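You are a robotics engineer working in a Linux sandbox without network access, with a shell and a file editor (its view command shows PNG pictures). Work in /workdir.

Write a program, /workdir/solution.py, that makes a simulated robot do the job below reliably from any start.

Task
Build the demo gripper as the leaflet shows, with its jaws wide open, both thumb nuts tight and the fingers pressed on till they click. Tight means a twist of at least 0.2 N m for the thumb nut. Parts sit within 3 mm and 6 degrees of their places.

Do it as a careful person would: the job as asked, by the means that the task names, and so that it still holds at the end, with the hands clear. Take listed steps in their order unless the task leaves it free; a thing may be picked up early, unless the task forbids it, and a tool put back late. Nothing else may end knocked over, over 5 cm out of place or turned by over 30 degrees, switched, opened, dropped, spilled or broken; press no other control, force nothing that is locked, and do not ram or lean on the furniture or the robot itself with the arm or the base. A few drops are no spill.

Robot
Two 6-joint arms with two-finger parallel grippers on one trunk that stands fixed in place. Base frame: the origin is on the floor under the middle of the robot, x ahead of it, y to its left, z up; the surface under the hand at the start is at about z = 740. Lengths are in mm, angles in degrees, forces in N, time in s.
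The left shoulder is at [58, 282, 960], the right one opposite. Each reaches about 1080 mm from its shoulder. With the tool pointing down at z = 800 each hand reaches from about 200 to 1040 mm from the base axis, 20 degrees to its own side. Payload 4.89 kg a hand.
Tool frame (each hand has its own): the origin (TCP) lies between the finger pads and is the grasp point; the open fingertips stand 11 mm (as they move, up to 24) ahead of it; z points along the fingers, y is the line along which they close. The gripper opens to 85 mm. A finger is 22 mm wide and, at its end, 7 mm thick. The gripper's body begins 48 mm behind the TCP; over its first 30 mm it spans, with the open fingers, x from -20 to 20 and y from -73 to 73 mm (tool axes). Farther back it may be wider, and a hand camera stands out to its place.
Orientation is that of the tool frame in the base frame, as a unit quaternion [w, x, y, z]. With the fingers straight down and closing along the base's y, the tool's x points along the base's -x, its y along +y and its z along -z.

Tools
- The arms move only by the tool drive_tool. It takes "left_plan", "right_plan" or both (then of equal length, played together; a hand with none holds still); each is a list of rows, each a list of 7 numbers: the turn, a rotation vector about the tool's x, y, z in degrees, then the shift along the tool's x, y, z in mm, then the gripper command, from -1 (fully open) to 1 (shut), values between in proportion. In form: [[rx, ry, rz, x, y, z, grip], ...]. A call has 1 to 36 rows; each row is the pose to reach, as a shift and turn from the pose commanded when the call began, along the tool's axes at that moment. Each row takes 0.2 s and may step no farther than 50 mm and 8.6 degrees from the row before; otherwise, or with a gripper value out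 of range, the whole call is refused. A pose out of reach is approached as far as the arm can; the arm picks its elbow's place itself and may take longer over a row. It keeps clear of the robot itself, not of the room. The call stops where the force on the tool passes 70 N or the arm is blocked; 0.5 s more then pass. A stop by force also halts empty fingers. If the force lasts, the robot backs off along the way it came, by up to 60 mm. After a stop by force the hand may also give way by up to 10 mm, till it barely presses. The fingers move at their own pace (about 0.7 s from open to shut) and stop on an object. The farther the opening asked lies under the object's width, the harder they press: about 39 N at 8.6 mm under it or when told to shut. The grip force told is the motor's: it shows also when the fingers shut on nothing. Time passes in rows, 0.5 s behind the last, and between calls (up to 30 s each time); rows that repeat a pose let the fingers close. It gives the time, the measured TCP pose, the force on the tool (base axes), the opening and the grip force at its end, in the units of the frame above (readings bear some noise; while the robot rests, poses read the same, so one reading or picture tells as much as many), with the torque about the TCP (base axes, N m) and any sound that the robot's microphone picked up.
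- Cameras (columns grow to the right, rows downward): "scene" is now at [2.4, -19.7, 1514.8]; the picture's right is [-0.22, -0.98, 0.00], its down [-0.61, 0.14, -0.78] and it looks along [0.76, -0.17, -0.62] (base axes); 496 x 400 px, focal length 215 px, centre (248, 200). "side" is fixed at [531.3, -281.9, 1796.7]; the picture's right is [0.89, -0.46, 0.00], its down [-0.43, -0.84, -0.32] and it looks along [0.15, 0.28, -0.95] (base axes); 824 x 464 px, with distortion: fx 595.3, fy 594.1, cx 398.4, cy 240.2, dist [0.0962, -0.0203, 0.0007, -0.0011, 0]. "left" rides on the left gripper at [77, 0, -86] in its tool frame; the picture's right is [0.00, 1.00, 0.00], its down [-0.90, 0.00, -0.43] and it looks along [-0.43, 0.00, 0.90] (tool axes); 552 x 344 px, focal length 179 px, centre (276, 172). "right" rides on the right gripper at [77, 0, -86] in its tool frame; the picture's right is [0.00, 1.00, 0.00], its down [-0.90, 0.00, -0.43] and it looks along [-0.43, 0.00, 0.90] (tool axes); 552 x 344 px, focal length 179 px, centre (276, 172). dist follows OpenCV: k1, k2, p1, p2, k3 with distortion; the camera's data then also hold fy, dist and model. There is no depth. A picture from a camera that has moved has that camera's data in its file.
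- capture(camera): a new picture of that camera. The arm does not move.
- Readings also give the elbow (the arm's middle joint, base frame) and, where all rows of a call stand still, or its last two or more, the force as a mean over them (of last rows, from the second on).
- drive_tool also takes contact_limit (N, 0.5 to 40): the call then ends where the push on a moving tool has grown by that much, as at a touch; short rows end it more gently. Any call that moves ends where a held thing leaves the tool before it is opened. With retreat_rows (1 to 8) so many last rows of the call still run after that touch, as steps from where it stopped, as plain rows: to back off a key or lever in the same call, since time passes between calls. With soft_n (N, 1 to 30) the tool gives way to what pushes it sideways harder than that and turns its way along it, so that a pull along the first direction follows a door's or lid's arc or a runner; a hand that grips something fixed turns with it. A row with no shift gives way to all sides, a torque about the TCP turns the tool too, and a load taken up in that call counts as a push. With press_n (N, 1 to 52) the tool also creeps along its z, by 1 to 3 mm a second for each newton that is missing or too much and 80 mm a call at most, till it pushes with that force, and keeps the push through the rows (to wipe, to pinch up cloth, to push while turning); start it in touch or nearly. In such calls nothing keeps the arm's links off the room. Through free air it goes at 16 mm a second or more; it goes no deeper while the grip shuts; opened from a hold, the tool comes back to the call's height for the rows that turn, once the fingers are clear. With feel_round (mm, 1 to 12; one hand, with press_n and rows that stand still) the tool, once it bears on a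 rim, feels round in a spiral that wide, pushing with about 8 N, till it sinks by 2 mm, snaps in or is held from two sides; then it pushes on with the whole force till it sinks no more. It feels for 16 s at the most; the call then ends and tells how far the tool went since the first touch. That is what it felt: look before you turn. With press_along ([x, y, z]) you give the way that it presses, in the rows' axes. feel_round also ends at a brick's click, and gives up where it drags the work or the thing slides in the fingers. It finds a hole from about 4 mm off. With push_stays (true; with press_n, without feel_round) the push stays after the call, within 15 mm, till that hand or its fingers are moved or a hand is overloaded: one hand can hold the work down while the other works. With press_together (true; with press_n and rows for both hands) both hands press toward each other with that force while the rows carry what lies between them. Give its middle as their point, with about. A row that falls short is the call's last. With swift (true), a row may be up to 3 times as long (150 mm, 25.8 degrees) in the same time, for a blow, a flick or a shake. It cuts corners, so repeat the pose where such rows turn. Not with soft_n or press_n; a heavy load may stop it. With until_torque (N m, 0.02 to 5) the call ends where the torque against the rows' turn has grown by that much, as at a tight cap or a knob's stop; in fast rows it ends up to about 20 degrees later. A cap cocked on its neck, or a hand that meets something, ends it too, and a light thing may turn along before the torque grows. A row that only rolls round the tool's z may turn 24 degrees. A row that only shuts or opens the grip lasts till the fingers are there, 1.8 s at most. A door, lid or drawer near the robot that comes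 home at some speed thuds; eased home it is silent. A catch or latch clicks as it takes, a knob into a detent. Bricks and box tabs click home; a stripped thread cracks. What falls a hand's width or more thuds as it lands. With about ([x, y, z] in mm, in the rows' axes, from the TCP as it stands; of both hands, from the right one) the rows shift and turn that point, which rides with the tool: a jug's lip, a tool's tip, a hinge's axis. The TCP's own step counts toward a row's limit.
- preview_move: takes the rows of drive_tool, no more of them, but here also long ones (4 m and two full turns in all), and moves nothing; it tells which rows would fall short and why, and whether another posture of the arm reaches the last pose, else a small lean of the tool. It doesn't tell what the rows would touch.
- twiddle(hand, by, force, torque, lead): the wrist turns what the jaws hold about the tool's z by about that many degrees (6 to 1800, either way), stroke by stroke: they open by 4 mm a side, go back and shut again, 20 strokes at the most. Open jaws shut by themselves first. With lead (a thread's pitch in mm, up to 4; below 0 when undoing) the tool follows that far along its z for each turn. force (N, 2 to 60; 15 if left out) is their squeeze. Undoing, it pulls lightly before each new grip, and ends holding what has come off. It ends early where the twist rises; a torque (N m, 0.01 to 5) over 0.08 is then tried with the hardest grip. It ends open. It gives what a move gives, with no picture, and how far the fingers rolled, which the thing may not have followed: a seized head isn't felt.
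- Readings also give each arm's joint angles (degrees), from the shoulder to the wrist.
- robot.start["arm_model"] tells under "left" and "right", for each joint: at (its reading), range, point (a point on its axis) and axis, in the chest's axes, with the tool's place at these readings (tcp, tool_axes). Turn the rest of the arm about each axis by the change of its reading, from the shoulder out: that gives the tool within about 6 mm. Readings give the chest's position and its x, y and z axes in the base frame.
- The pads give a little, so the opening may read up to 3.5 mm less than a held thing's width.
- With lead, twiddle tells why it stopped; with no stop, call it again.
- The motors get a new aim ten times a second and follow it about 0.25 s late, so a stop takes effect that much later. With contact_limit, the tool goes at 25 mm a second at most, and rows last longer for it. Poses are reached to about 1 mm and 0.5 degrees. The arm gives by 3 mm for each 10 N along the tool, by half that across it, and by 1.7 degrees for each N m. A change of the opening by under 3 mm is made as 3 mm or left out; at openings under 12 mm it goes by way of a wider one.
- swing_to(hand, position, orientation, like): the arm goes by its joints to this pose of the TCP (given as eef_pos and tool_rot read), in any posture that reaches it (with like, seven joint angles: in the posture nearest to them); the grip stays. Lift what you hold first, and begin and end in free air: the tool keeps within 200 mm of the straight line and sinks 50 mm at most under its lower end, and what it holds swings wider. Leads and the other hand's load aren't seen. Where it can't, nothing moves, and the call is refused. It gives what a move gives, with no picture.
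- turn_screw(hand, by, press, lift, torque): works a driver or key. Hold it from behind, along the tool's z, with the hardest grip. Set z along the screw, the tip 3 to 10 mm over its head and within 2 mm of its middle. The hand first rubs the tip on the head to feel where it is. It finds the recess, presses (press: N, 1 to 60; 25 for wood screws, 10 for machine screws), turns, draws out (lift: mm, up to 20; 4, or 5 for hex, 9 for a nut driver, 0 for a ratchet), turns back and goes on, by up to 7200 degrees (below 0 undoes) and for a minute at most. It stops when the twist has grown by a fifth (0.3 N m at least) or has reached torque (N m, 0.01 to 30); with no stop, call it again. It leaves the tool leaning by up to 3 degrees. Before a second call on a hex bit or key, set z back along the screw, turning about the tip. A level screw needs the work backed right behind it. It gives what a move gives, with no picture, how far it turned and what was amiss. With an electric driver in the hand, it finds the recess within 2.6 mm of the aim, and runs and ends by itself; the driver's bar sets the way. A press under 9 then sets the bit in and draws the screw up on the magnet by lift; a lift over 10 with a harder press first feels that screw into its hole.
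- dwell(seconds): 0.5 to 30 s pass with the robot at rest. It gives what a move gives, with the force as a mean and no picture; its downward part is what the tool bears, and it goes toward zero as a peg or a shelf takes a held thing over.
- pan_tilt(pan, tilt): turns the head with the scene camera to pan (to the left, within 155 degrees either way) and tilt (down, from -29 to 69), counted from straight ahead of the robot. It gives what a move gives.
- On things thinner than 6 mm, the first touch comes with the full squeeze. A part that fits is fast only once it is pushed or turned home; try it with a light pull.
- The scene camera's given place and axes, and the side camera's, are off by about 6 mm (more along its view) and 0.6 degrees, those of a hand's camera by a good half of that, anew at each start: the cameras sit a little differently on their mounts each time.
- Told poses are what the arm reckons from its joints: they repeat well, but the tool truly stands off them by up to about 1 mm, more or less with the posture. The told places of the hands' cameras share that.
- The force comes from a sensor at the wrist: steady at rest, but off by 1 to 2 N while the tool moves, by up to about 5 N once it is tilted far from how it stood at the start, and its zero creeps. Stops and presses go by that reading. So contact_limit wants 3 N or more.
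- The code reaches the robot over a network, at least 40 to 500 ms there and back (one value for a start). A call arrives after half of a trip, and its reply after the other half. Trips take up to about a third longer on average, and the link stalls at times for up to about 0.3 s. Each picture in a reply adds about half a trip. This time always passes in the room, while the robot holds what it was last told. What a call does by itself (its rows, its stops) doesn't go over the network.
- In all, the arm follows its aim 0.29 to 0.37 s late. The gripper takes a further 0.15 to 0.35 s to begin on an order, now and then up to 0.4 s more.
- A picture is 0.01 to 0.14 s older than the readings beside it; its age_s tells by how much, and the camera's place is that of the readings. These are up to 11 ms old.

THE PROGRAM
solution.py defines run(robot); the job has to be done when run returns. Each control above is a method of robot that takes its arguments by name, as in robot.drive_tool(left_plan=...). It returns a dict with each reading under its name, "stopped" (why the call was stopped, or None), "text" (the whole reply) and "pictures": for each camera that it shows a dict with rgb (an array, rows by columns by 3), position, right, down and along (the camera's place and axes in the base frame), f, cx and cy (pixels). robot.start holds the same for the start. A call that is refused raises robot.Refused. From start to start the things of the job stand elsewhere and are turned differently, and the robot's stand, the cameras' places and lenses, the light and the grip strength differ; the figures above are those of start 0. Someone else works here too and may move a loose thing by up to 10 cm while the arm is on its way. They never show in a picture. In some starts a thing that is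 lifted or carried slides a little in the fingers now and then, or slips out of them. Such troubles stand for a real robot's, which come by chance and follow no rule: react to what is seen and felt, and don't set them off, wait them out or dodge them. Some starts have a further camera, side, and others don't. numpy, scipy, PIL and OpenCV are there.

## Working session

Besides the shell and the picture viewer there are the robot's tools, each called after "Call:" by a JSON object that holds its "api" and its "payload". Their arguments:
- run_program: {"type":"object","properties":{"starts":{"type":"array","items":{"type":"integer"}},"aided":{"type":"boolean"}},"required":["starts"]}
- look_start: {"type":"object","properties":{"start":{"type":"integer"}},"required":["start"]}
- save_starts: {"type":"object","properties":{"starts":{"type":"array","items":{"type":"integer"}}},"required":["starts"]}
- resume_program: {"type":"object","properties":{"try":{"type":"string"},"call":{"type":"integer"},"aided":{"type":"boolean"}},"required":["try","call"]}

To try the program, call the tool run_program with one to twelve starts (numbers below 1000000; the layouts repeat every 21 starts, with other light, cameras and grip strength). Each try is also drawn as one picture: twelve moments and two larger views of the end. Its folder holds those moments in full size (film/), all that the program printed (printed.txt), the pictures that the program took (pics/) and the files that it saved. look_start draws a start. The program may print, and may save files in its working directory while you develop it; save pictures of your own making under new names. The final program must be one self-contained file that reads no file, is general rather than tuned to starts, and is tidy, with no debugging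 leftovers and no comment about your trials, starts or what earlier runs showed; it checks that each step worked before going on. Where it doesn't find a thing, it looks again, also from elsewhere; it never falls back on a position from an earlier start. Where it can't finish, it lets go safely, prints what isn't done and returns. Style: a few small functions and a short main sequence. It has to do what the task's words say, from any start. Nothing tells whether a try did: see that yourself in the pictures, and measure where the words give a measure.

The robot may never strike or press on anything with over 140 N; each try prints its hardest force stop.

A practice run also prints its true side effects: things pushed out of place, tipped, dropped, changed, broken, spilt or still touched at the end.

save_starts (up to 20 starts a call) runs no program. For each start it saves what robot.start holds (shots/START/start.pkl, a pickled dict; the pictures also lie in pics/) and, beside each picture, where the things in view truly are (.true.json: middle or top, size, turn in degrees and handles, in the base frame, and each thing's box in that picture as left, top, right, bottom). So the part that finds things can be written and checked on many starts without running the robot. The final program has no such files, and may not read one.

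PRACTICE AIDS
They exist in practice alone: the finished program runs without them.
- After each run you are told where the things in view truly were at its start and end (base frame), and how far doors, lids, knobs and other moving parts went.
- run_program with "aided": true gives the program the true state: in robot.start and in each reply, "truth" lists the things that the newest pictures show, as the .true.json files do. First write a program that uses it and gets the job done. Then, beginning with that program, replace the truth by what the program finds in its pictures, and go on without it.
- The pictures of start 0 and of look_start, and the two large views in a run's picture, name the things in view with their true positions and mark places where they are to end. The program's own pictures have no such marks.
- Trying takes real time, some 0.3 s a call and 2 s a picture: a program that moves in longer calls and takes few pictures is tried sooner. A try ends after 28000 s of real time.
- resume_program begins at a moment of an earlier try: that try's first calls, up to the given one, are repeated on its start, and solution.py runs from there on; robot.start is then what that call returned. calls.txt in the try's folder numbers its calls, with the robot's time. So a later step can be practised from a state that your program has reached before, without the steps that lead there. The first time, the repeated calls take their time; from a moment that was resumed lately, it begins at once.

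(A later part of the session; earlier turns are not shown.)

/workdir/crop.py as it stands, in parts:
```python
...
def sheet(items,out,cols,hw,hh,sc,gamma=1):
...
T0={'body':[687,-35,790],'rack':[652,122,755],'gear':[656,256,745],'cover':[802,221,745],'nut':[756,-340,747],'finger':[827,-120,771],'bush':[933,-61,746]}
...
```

View /workdir/v/a.png

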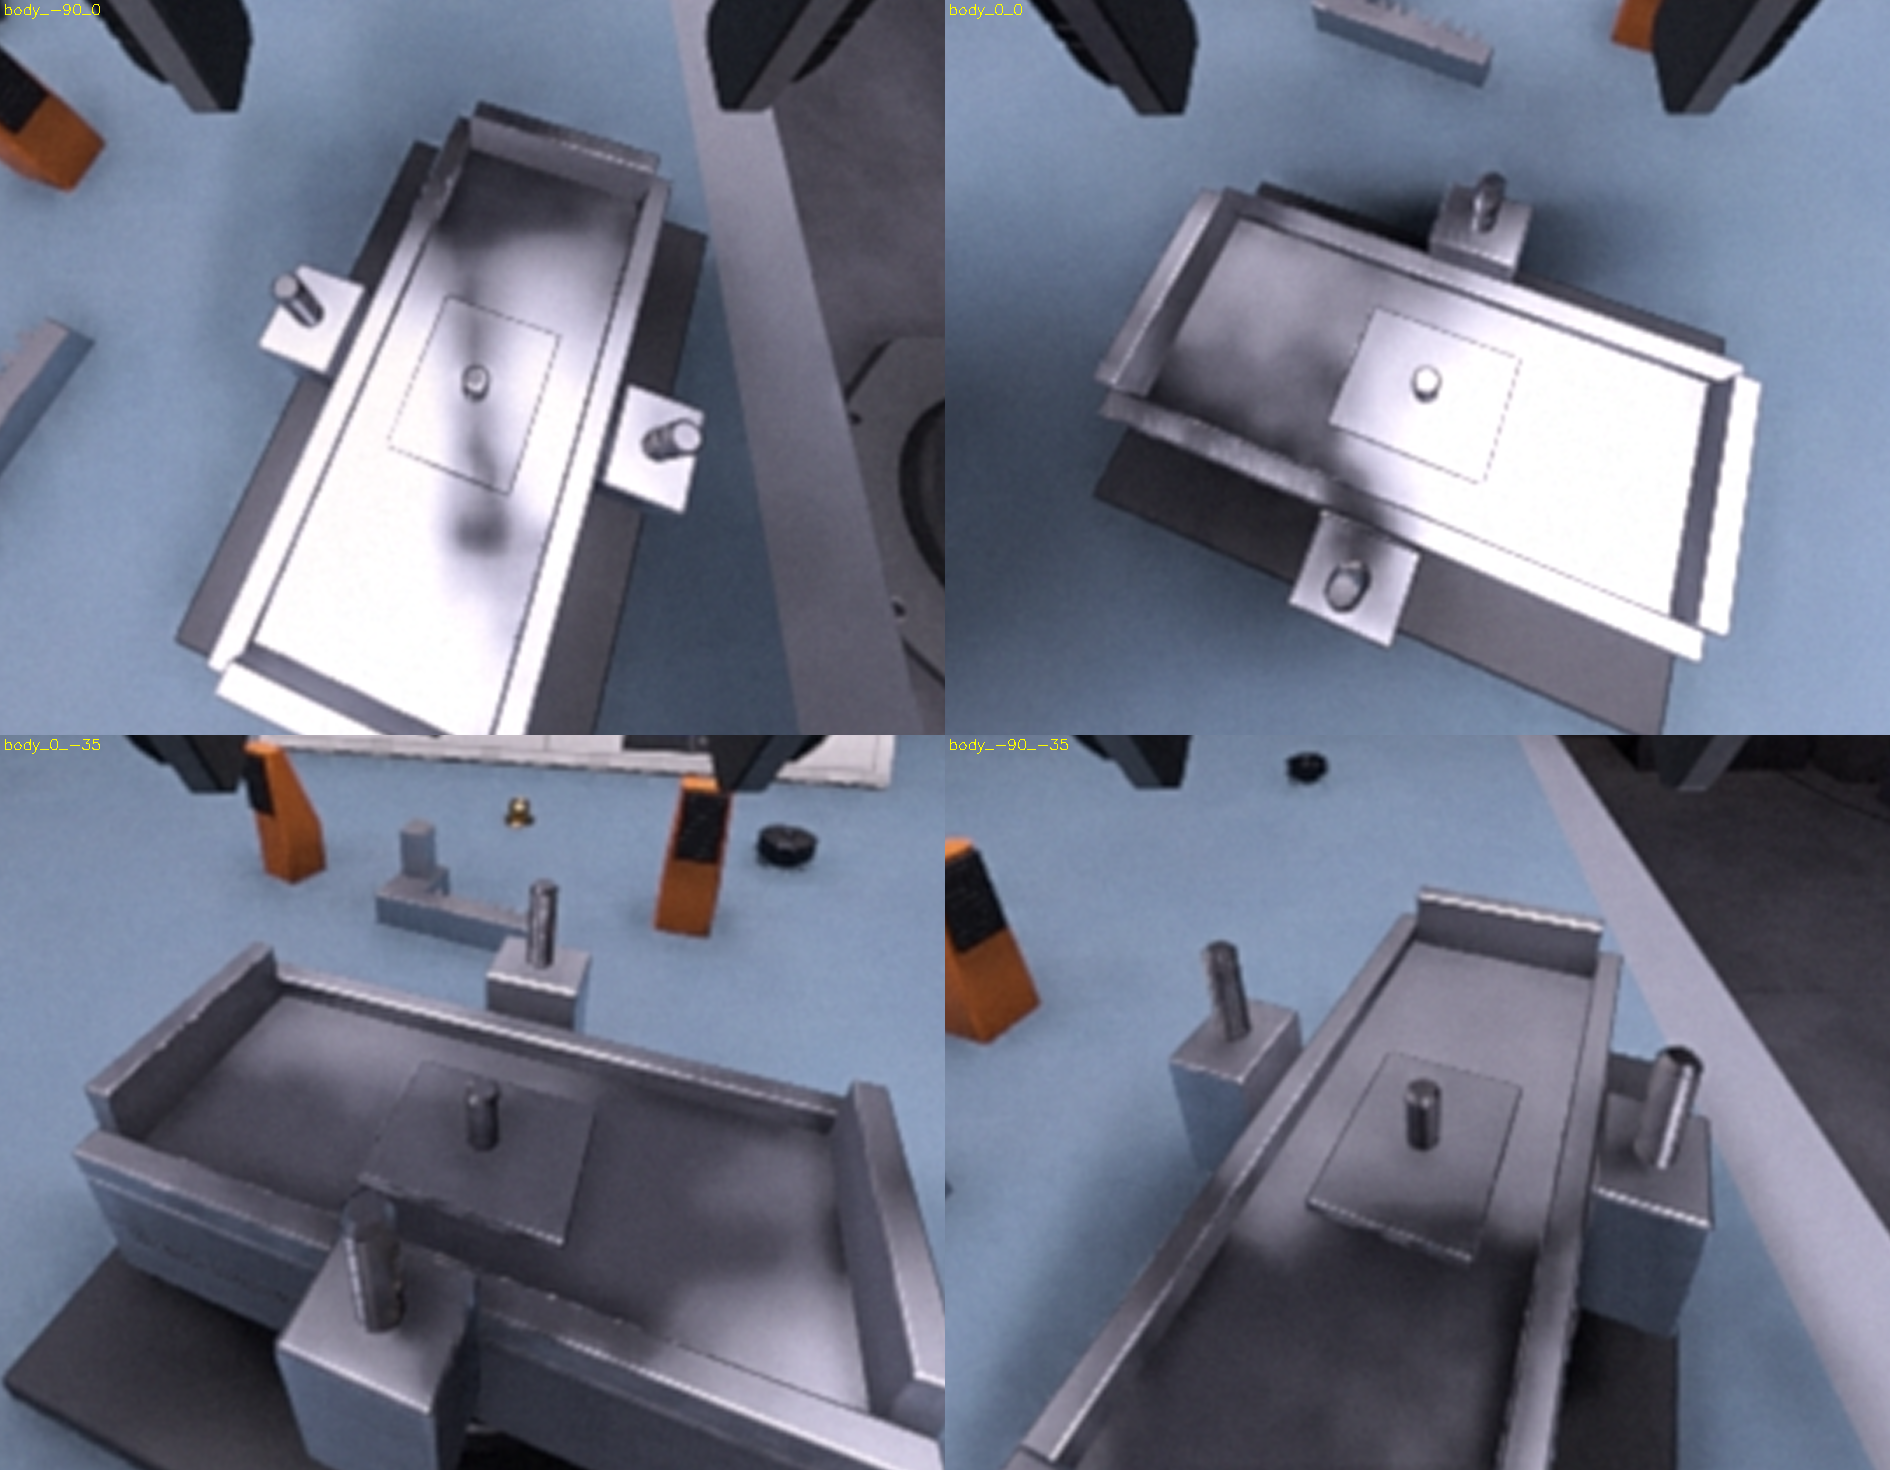

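View /workdir/v/b.png

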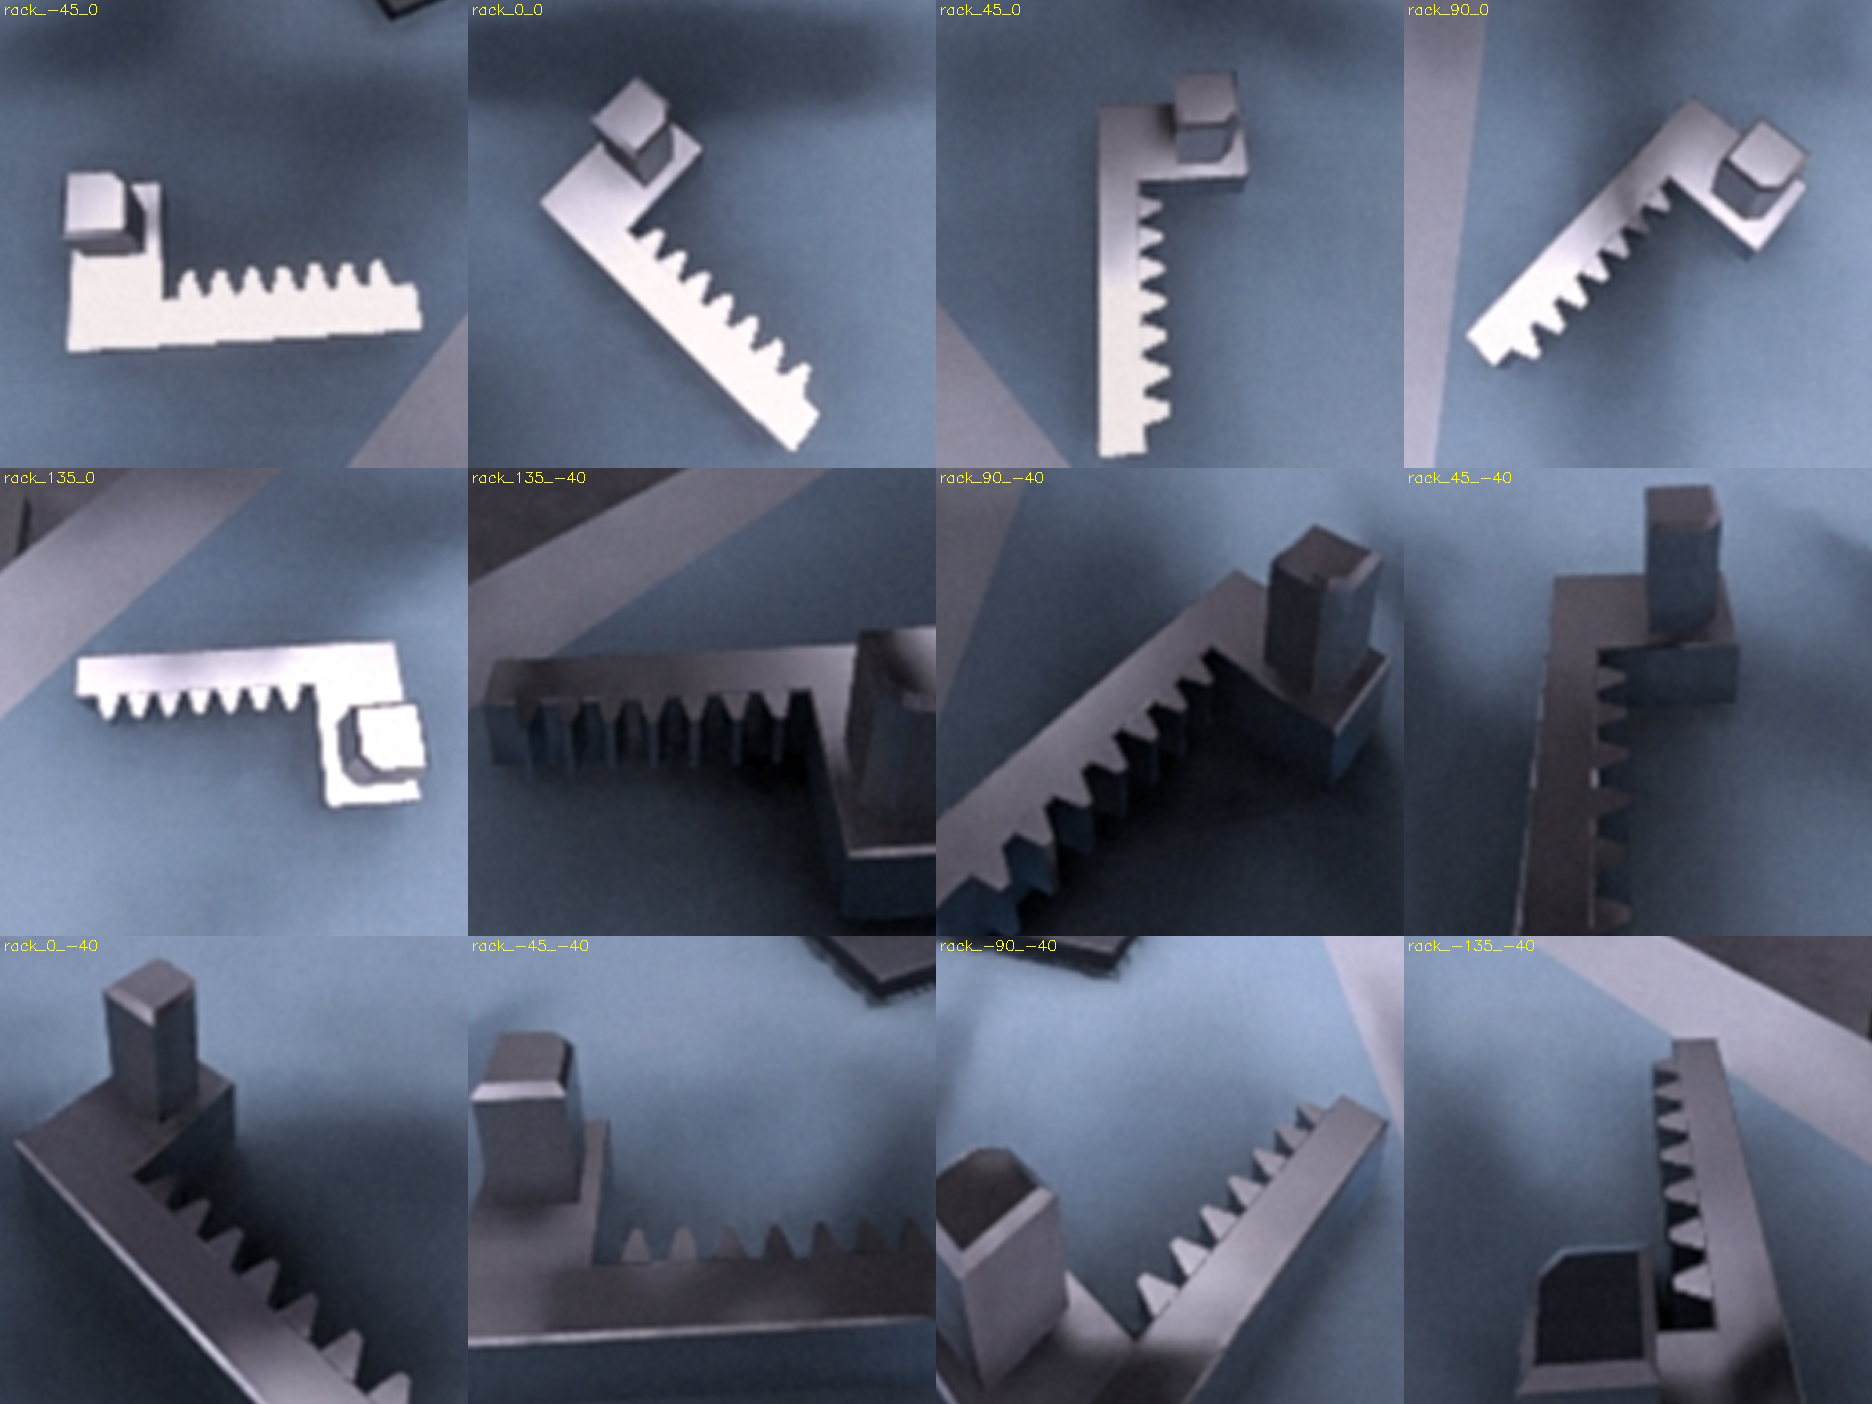

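```bash
cd /workdir; python3 - <<'E'
from crop import *
d=pickle.load(open('runs/006_start0/shots.pkl','rb'))
def sel(n,keys=None): return [(k,v[0],T0[k.split('_')[0]]) for k,v in d.items() if k.split('_')[0] in n and (keys is None or k in keys)]
sheet(sel(['gear','nut','bush'],['gear_-45_0','gear_45_0','gear_45_-40','gear_0_-40','nut_-45_0','nut_45_0','nut_45_-40','nut_0_-40','bush_-20_-30','bush_20_-30','bush_60_-30','gear_135_0']),'v/a.png',4,36,36,6,0.75)
sheet(sel(['finger'],['finger_-45_0','finger_45_0','finger_135_0','finger_-135_0','finger_135_-40','finger_90_-40','finger_45_-40','finger_0_-40','finger_-45_-40','finger_-90_-40']),'v/b.png',5,45,62,4,0.75)
sheet(sel(['cover'],['cover_-45_0','cover_45_0','cover_90_-35','cover_0_-35']),'v/c.png',2,125,85,3.2,0.75)
E
```

```text
(no output)
```

View /workdir/v/a.png

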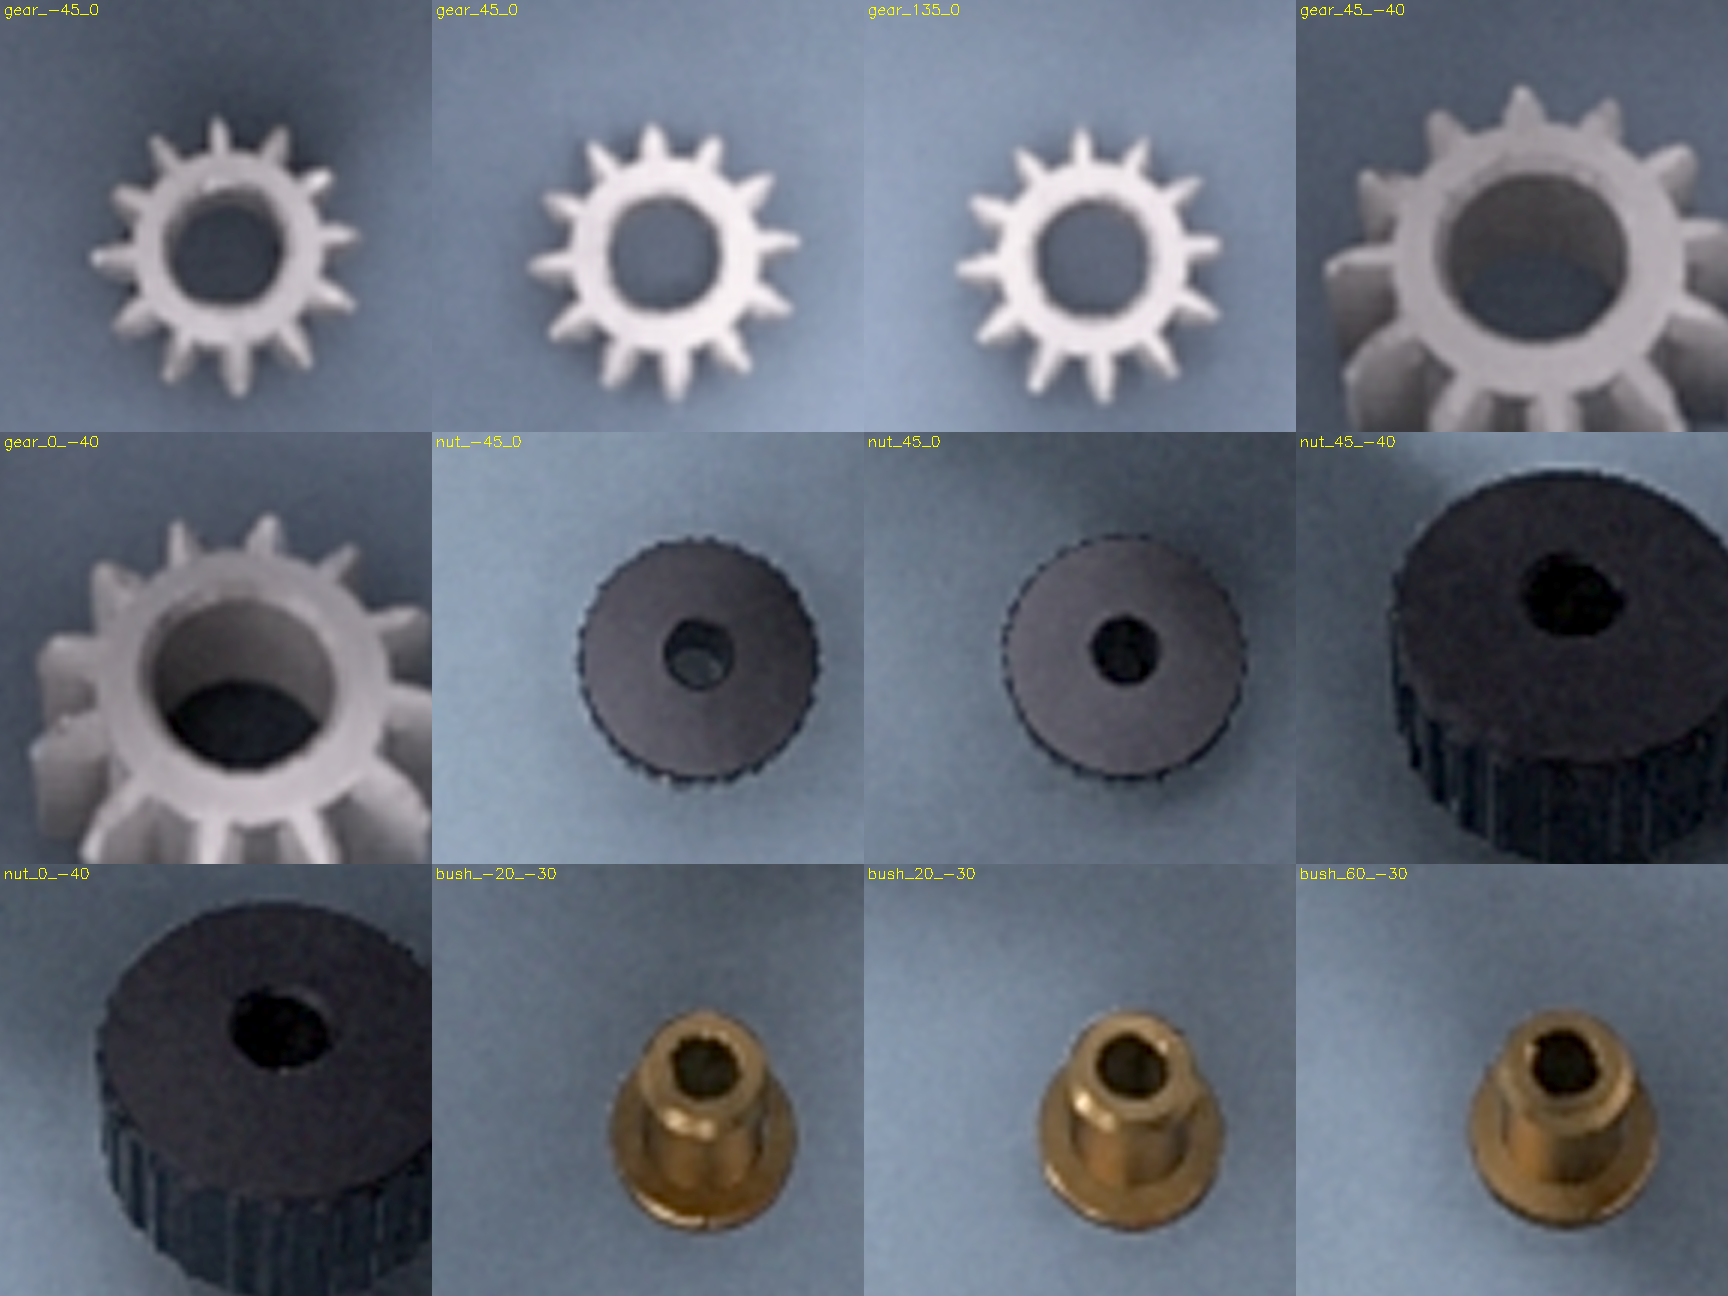

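View /workdir/v/b.png

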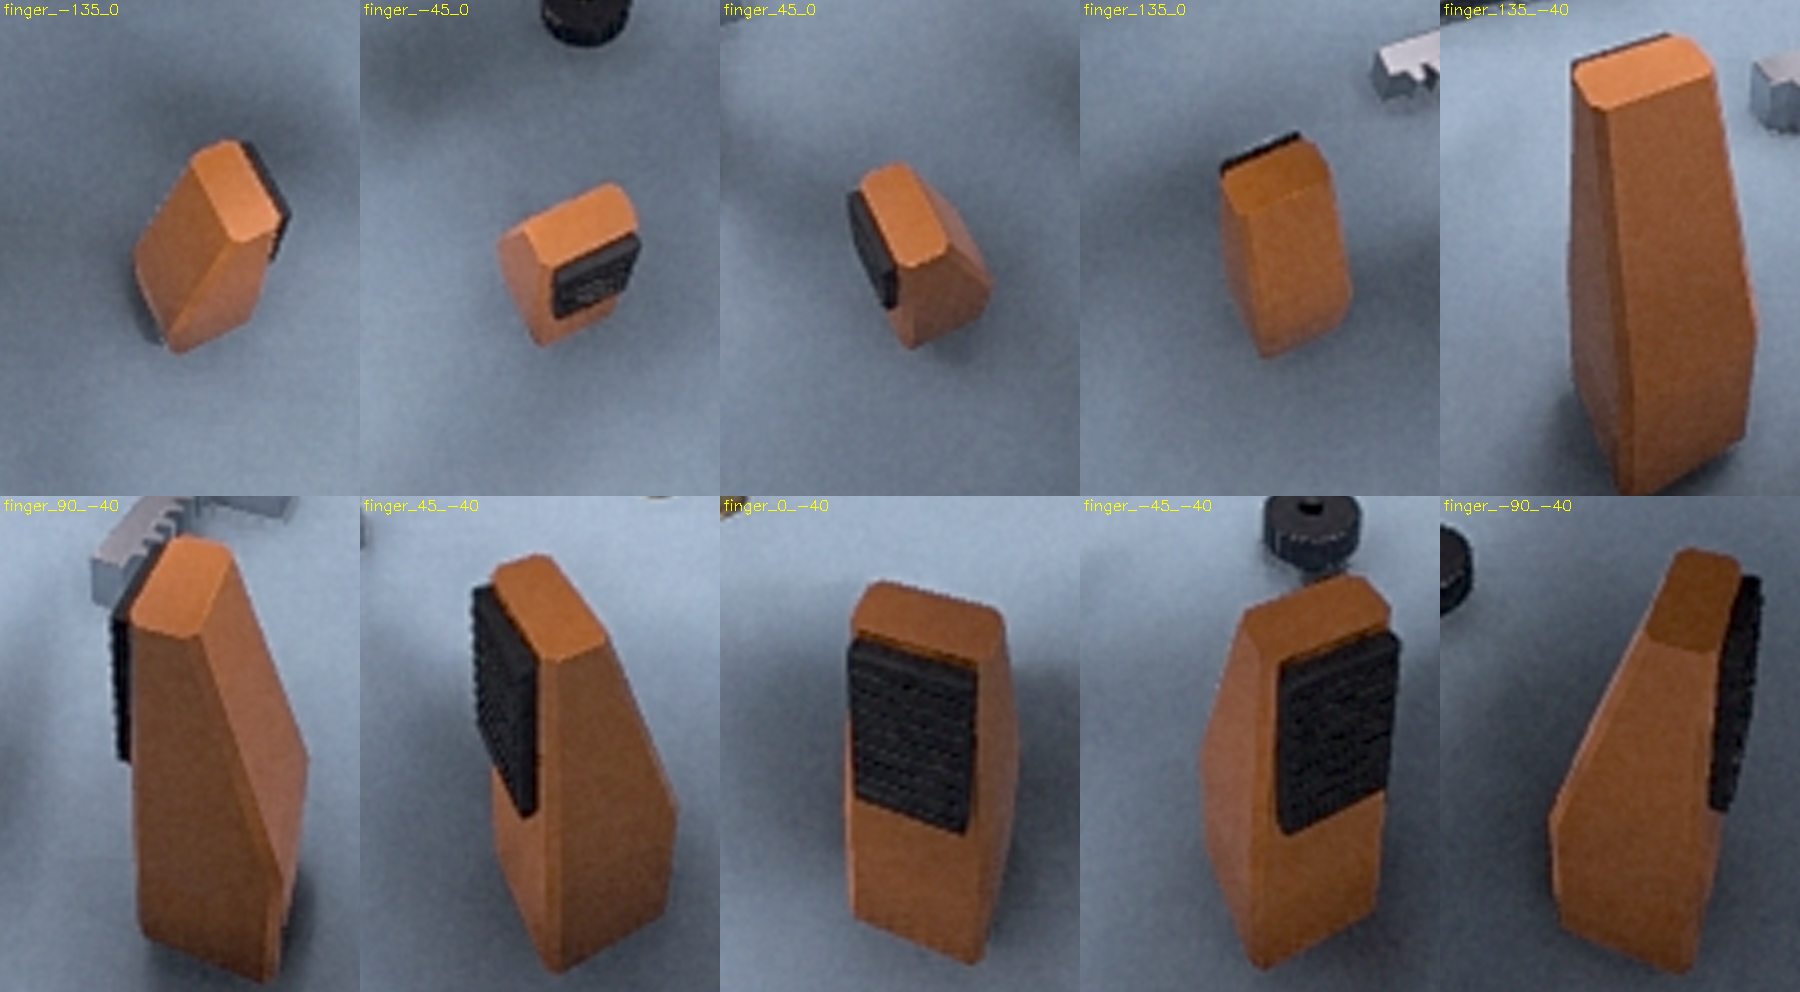

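View /workdir/v/c.png

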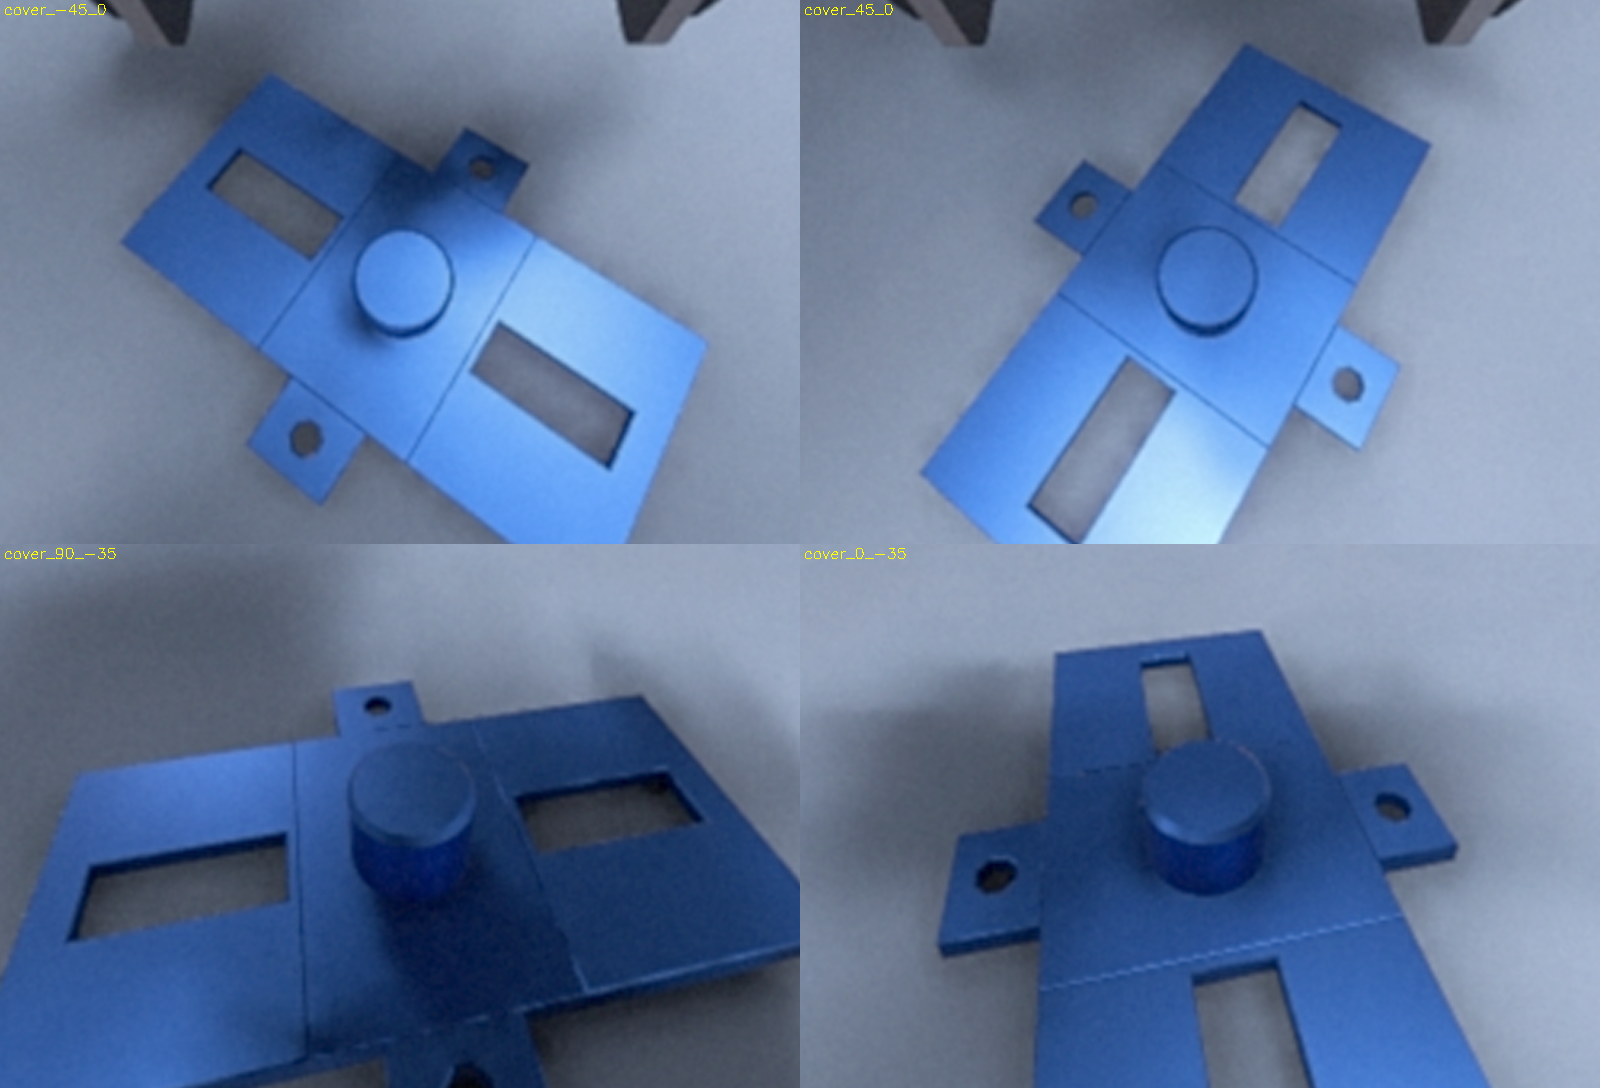

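```bash
cd /workdir; python3 - <<'E'
import pickle,numpy as np,cv2
from scipy.spatial.transform import Rotation as Rot
np.set_printoptions(precision=3,suppress=True,linewidth=150)
d=pickle.load(open('runs/006_start0/shots.pkl','rb'))
for side in ('left','right'):
    t=[];r=[]
    for k,(p,tp,R,s) in d.items():
        if s!=side: continue
        t.append(R.T@(p['position']-tp)); r.append(Rot.from_matrix(R.T@np.c_[p['right'],p['down'],p['along']]).as_euler('xyz',degrees=True))
    print(side,np.mean(t,0),np.std(t,0),np.mean(r,0),np.std(r,0))
ims=[]
for s in range(8):
    o=pickle.load(open(f'shots/{s}/start.pkl','rb'))
    for side in ('left','right'):
        q=o[side+'_tool_rot'];R=Rot.from_quat([*q[1:],q[0]]).as_matrix();p=o['pictures'][side]
        print(s,side,R.T@(p['position']-o[side+'_eef_pos']),Rot.from_matrix(R.T@np.c_[p['right'],p['down'],p['along']]).as_euler('xyz',degrees=True),p['f'],p['cx'],p['cy'],p['rgb'].shape)
    ims.append((255*(o['pictures']['left']['rgb'][170:,:,::-1]/255.)**0.6).astype(np.uint8))
cv2.imwrite('v/a.png',cv2.resize(np.vstack([np.hstack(ims[i:i+2]) for i in range(0,8,2)]),None,fx=1.6,fy=1.6,interpolation=cv2.INTER_CUBIC))
E
```

```text
left [ 76.465  -0.071 -86.975] [0.473 0.363 0.265] [-25.497  -0.001  90.012] [0.042 0.053 0.044]
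right [ 77.082   0.175 -85.588] [0.307 0.226 0.266] [-25.488   0.006  90.008] [0.053 0.044 0.052]
0 left [ 76.601  -0.322 -87.399] [-25.553  -0.004  90.084] 179.3 276.0 172.0 (344, 552, 3)
0 right [ 76.771   0.429 -85.548] [-25.57    0.018  90.037] 179.3 276.0 172.0 (344, 552, 3)
1 left [ 76.201   0.348 -87.1  ] [-25.525  -0.034  89.944] 179.3 276.0 172.0 (344, 552, 3)
1 right [ 77.371  -0.2   -85.545] [-25.501  -0.091  89.999] 179.3 276.0 172.0 (344, 552, 3)
2 left [ 76.9  -0.3 -87.1] [-25.537   0.032  90.114] 179.3 276.0 172.0 (344, 552, 3)
2 right [ 76.572  -0.053 -85.747] [-25.601   0.064  90.036] 179.3 276.0 172.0 (344, 552, 3)
3 left [ 77.326  -0.2   -87.055] [-25.523  -0.003  89.959] 179.3 276.0 172.0 (344, 552, 3)
3 right [ 76.429   0.1   -85.553] [-25.454   0.046  89.909] 179.3 276.0 172.0 (344, 552, 3)
4 left [ 77.026   0.1   -87.154] [-25.487  -0.017  89.989] 179.3 276.0 172.0 (344, 552, 3)
4 right [ 76.328  -0.3   -85.853] [-25.466  -0.004  89.995] 179.3 276.0 172.0 (344, 552, 3)
5 left [ 76.2   0.2 -87.2] [-25.589   0.016  89.993] 179.3 276.0 172.0 (344, 552, 3)
5 right [ 77.    0.2 -85.9] [-25.594   0.065  89.979] 179.3 276.0 172.0 (344, 552, 3)
6 left [ 76.1  -0.7 -86.4] [-25.397   0.058  90.017] 179.3 276.0 172.0 (344, 552, 3)
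6 right [ 76.7   0.2 -85.5] [-25.43    0.058  90.053] 179.3 276.0 172.0 (344, 552, 3)
7 left [ 76.9   0.6 -87.6] [-25.394  -0.125  90.157] 179.3 276.0 172.0 (344, 552, 3)
7 right [ 76.729  -0.7   -85.654] [-25.341  -0.063  90.053] 179.3 276.0 172.0 (344, 552, 3)
```

View /workdir/v/a.png

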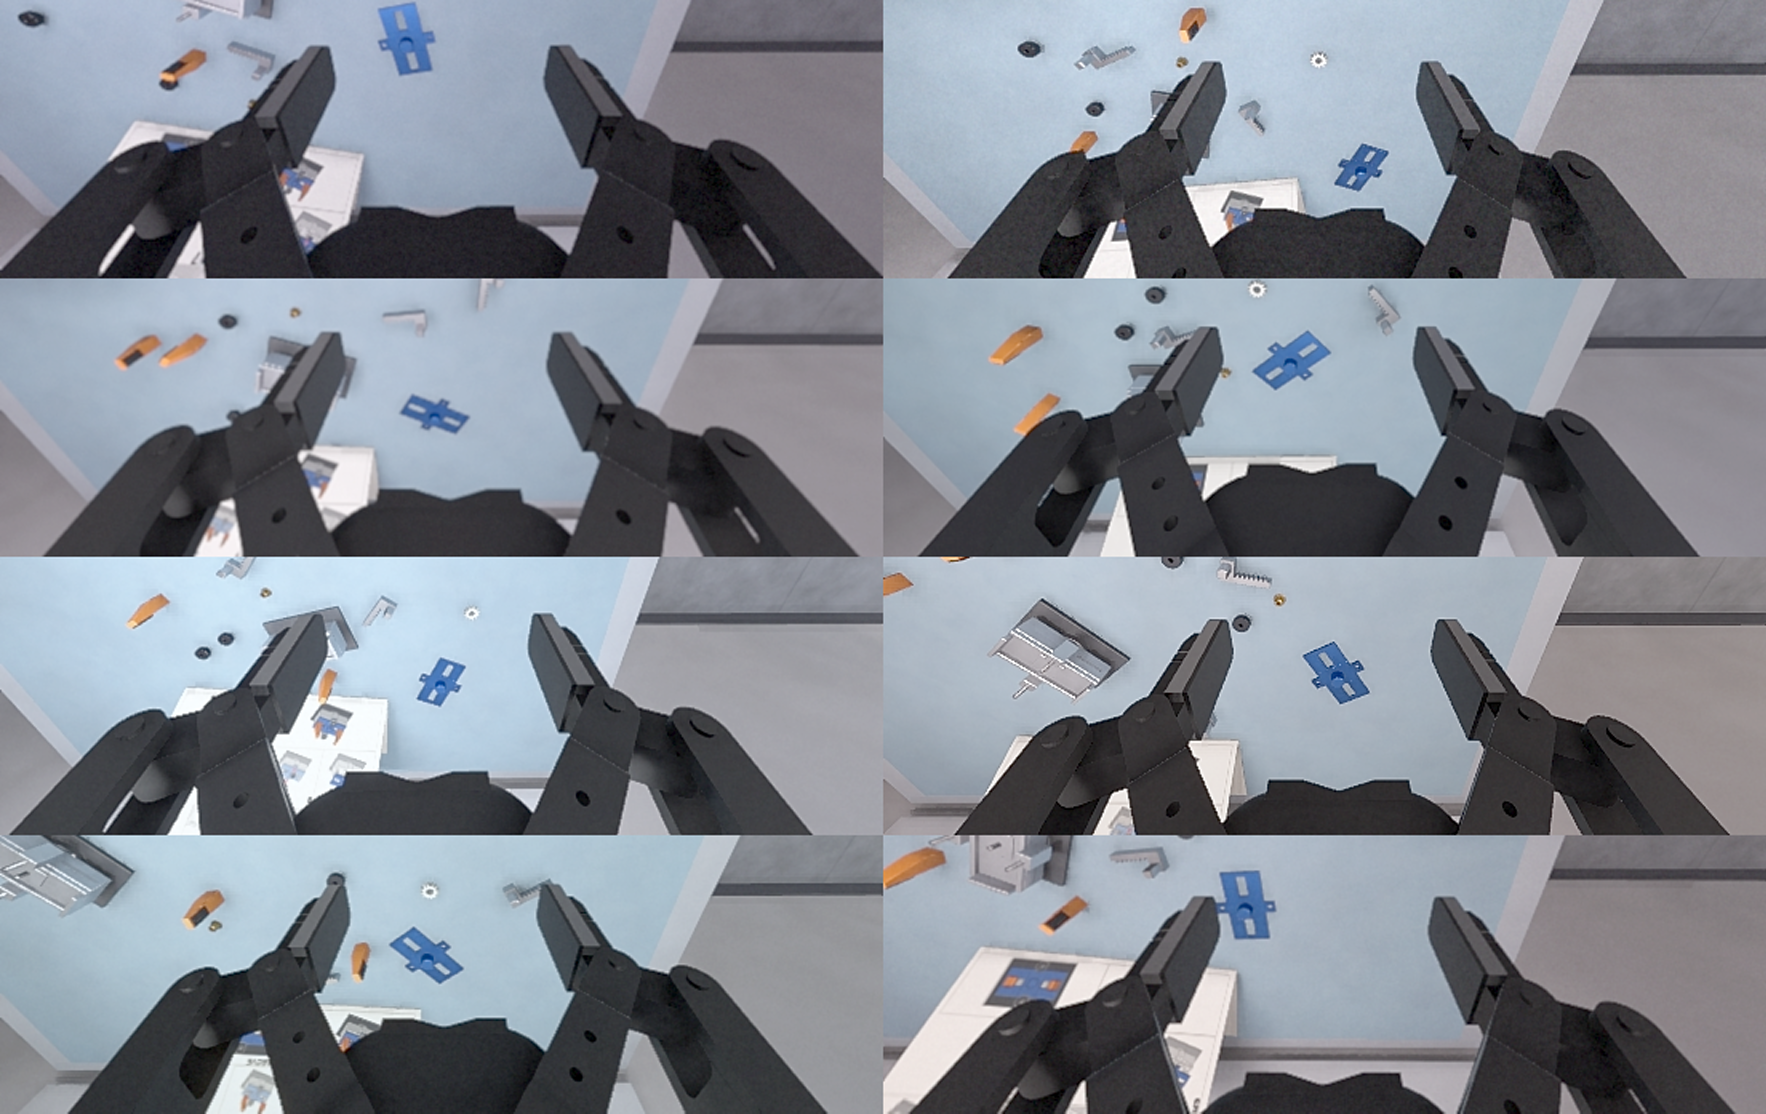

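```bash
cd /workdir; python3 - <<'E'
import pickle,numpy as np,cv2
from scipy.spatial.transform import Rotation as Rot
np.set_printoptions(precision=2,suppress=True,linewidth=150)
d=pickle.load(open('runs/006_start0/shots.pkl','rb'))
M=Rot.from_euler('xyz',[-25.5,0,90],degrees=True).as_matrix()
for k,(p,tp,R,s) in d.items():
    Rc=np.c_[p['right'],p['down'],p['along']]; Rt=Rc@M.T
    if k.split('_')[0] in('body','cover','finger','nut'): print(k,s,Rt.T@(p['position']-tp), p['position']-Rt@[76.7,0,-86.3]-tp)
E
```

```text
body_-135_0 left [ 76.84   0.66 -87.13] [ 0.58 -0.36  0.82]
body_-90_0 left [ 76.5    0.55 -87.  ] [ 0.56 -0.2   0.7 ]
body_-45_0 left [ 76.27   0.11 -87.33] [ 0.37 -0.22  1.04]
body_0_0 left [ 76.48  -0.41 -87.22] [ 0.21 -0.41  0.94]
body_45_0 left [ 76.9   -0.45 -87.25] [ 0.17 -0.45  0.94]
body_90_0 left [ 77.08  -0.31 -87.35] [ 0.3  -0.37  1.04]
body_135_0 left [ 77.54   0.19 -87.17] [ 0.46 -0.72  0.86]
body_135_-35 left [ 76.77  -0.06 -86.98] [ 0.37 -0.28  0.52]
body_90_-35 left [ 76.56  -0.48 -87.06] [ 0.47 -0.32  0.7 ]
body_45_-35 left [ 76.38  -0.47 -86.79] [ 0.32 -0.33  0.58]
body_0_-35 left [ 75.65  -0.31 -86.68] [ 0.66 -0.31  0.91]
body_-45_-35 left [ 75.62   0.03 -86.67] [ 0.48 -0.44  0.94]
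body_-90_-35 left [ 76.28   0.24 -86.12] [ 0.23 -0.45  0.09]
body_-135_-35 left [ 76.7    0.54 -86.84] [ 0.59 -0.17  0.44]
cover_-135_0 left [ 76.85   0.4  -87.05] [ 0.38 -0.18  0.76]
cover_-45_0 left [ 76.28   0.11 -87.23] [ 0.38 -0.22  0.93]
cover_45_0 left [ 76.63  -0.51 -86.83] [ 0.41 -0.33  0.52]
cover_135_0 left [ 77.28  -0.14 -87.29] [ 0.51 -0.31  0.99]
cover_90_-35 left [ 76.73  -0.46 -87.3 ] [ 0.45 -0.6   0.8 ]
cover_45_-35 left [ 75.98  -0.05 -86.78] [0.28 0.19 0.8 ]
cover_0_-35 left [ 75.75  -0.16 -86.84] [ 0.48 -0.15  0.98]
cover_-45_-35 left [ 75.59  -0.03 -86.71] [ 0.45 -0.5   0.99]
cover_-90_-35 left [ 75.82  -0.07 -86.74] [-0.06 -0.47  0.86]
nut_-135_0 right [ 77.06  -0.17 -85.35] [ 0.13  0.38 -0.95]
nut_-45_0 right [ 77.06   0.35 -85.82] [-0.01  0.49 -0.48]
nut_45_0 right [ 76.82   0.12 -85.5 ] [-0.17  0.   -0.8 ]
nut_135_0 right [ 76.51  -0.33 -85.36] [ 0.1   0.37 -0.95]
nut_45_-40 right [ 77.37   0.56 -85.93] [-0.6   0.19 -0.71]
nut_0_-40 right [ 77.19   0.32 -85.89] [-0.1   0.32 -0.63]
nut_-45_-40 right [ 77.46   0.28 -85.81] [ 0.03  0.39 -0.86]
finger_-135_0 right [ 76.85  -0.2  -85.43] [-0.03  0.25 -0.85]
finger_-90_0 right [ 77.32   0.16 -85.69] [ 0.17  0.6  -0.63]
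finger_-45_0 right [ 77.06   0.2  -85.5 ] [-0.13  0.41 -0.79]
finger_0_0 right [ 77.03   0.34 -85.67] [-0.32  0.33 -0.63]
finger_45_0 right [ 76.61   0.28 -85.52] [-0.15  0.27 -0.79]
finger_90_0 right [ 76.53   0.24 -85.69] [-0.25  0.18 -0.63]
finger_135_0 right [ 76.95  -0.09 -85.45] [ 0.22 -0.11 -0.85]
finger_135_-40 right [ 77.     0.01 -85.11] [-0.39  0.39 -1.11]
finger_90_-40 right [ 77.     0.14 -85.26] [-0.14  0.42 -0.99]
finger_45_-40 right [ 77.11   0.43 -85.79] [-0.3   0.33 -0.65]
finger_0_-40 right [ 77.42   0.63 -85.52] [-0.06  0.63 -1.06]
finger_-45_-40 right [ 77.28   0.2  -85.62] [ 0.14  0.16 -0.9 ]
finger_-90_-40 right [ 77.17  -0.04 -86.01] [-0.05  0.18 -0.52]
```

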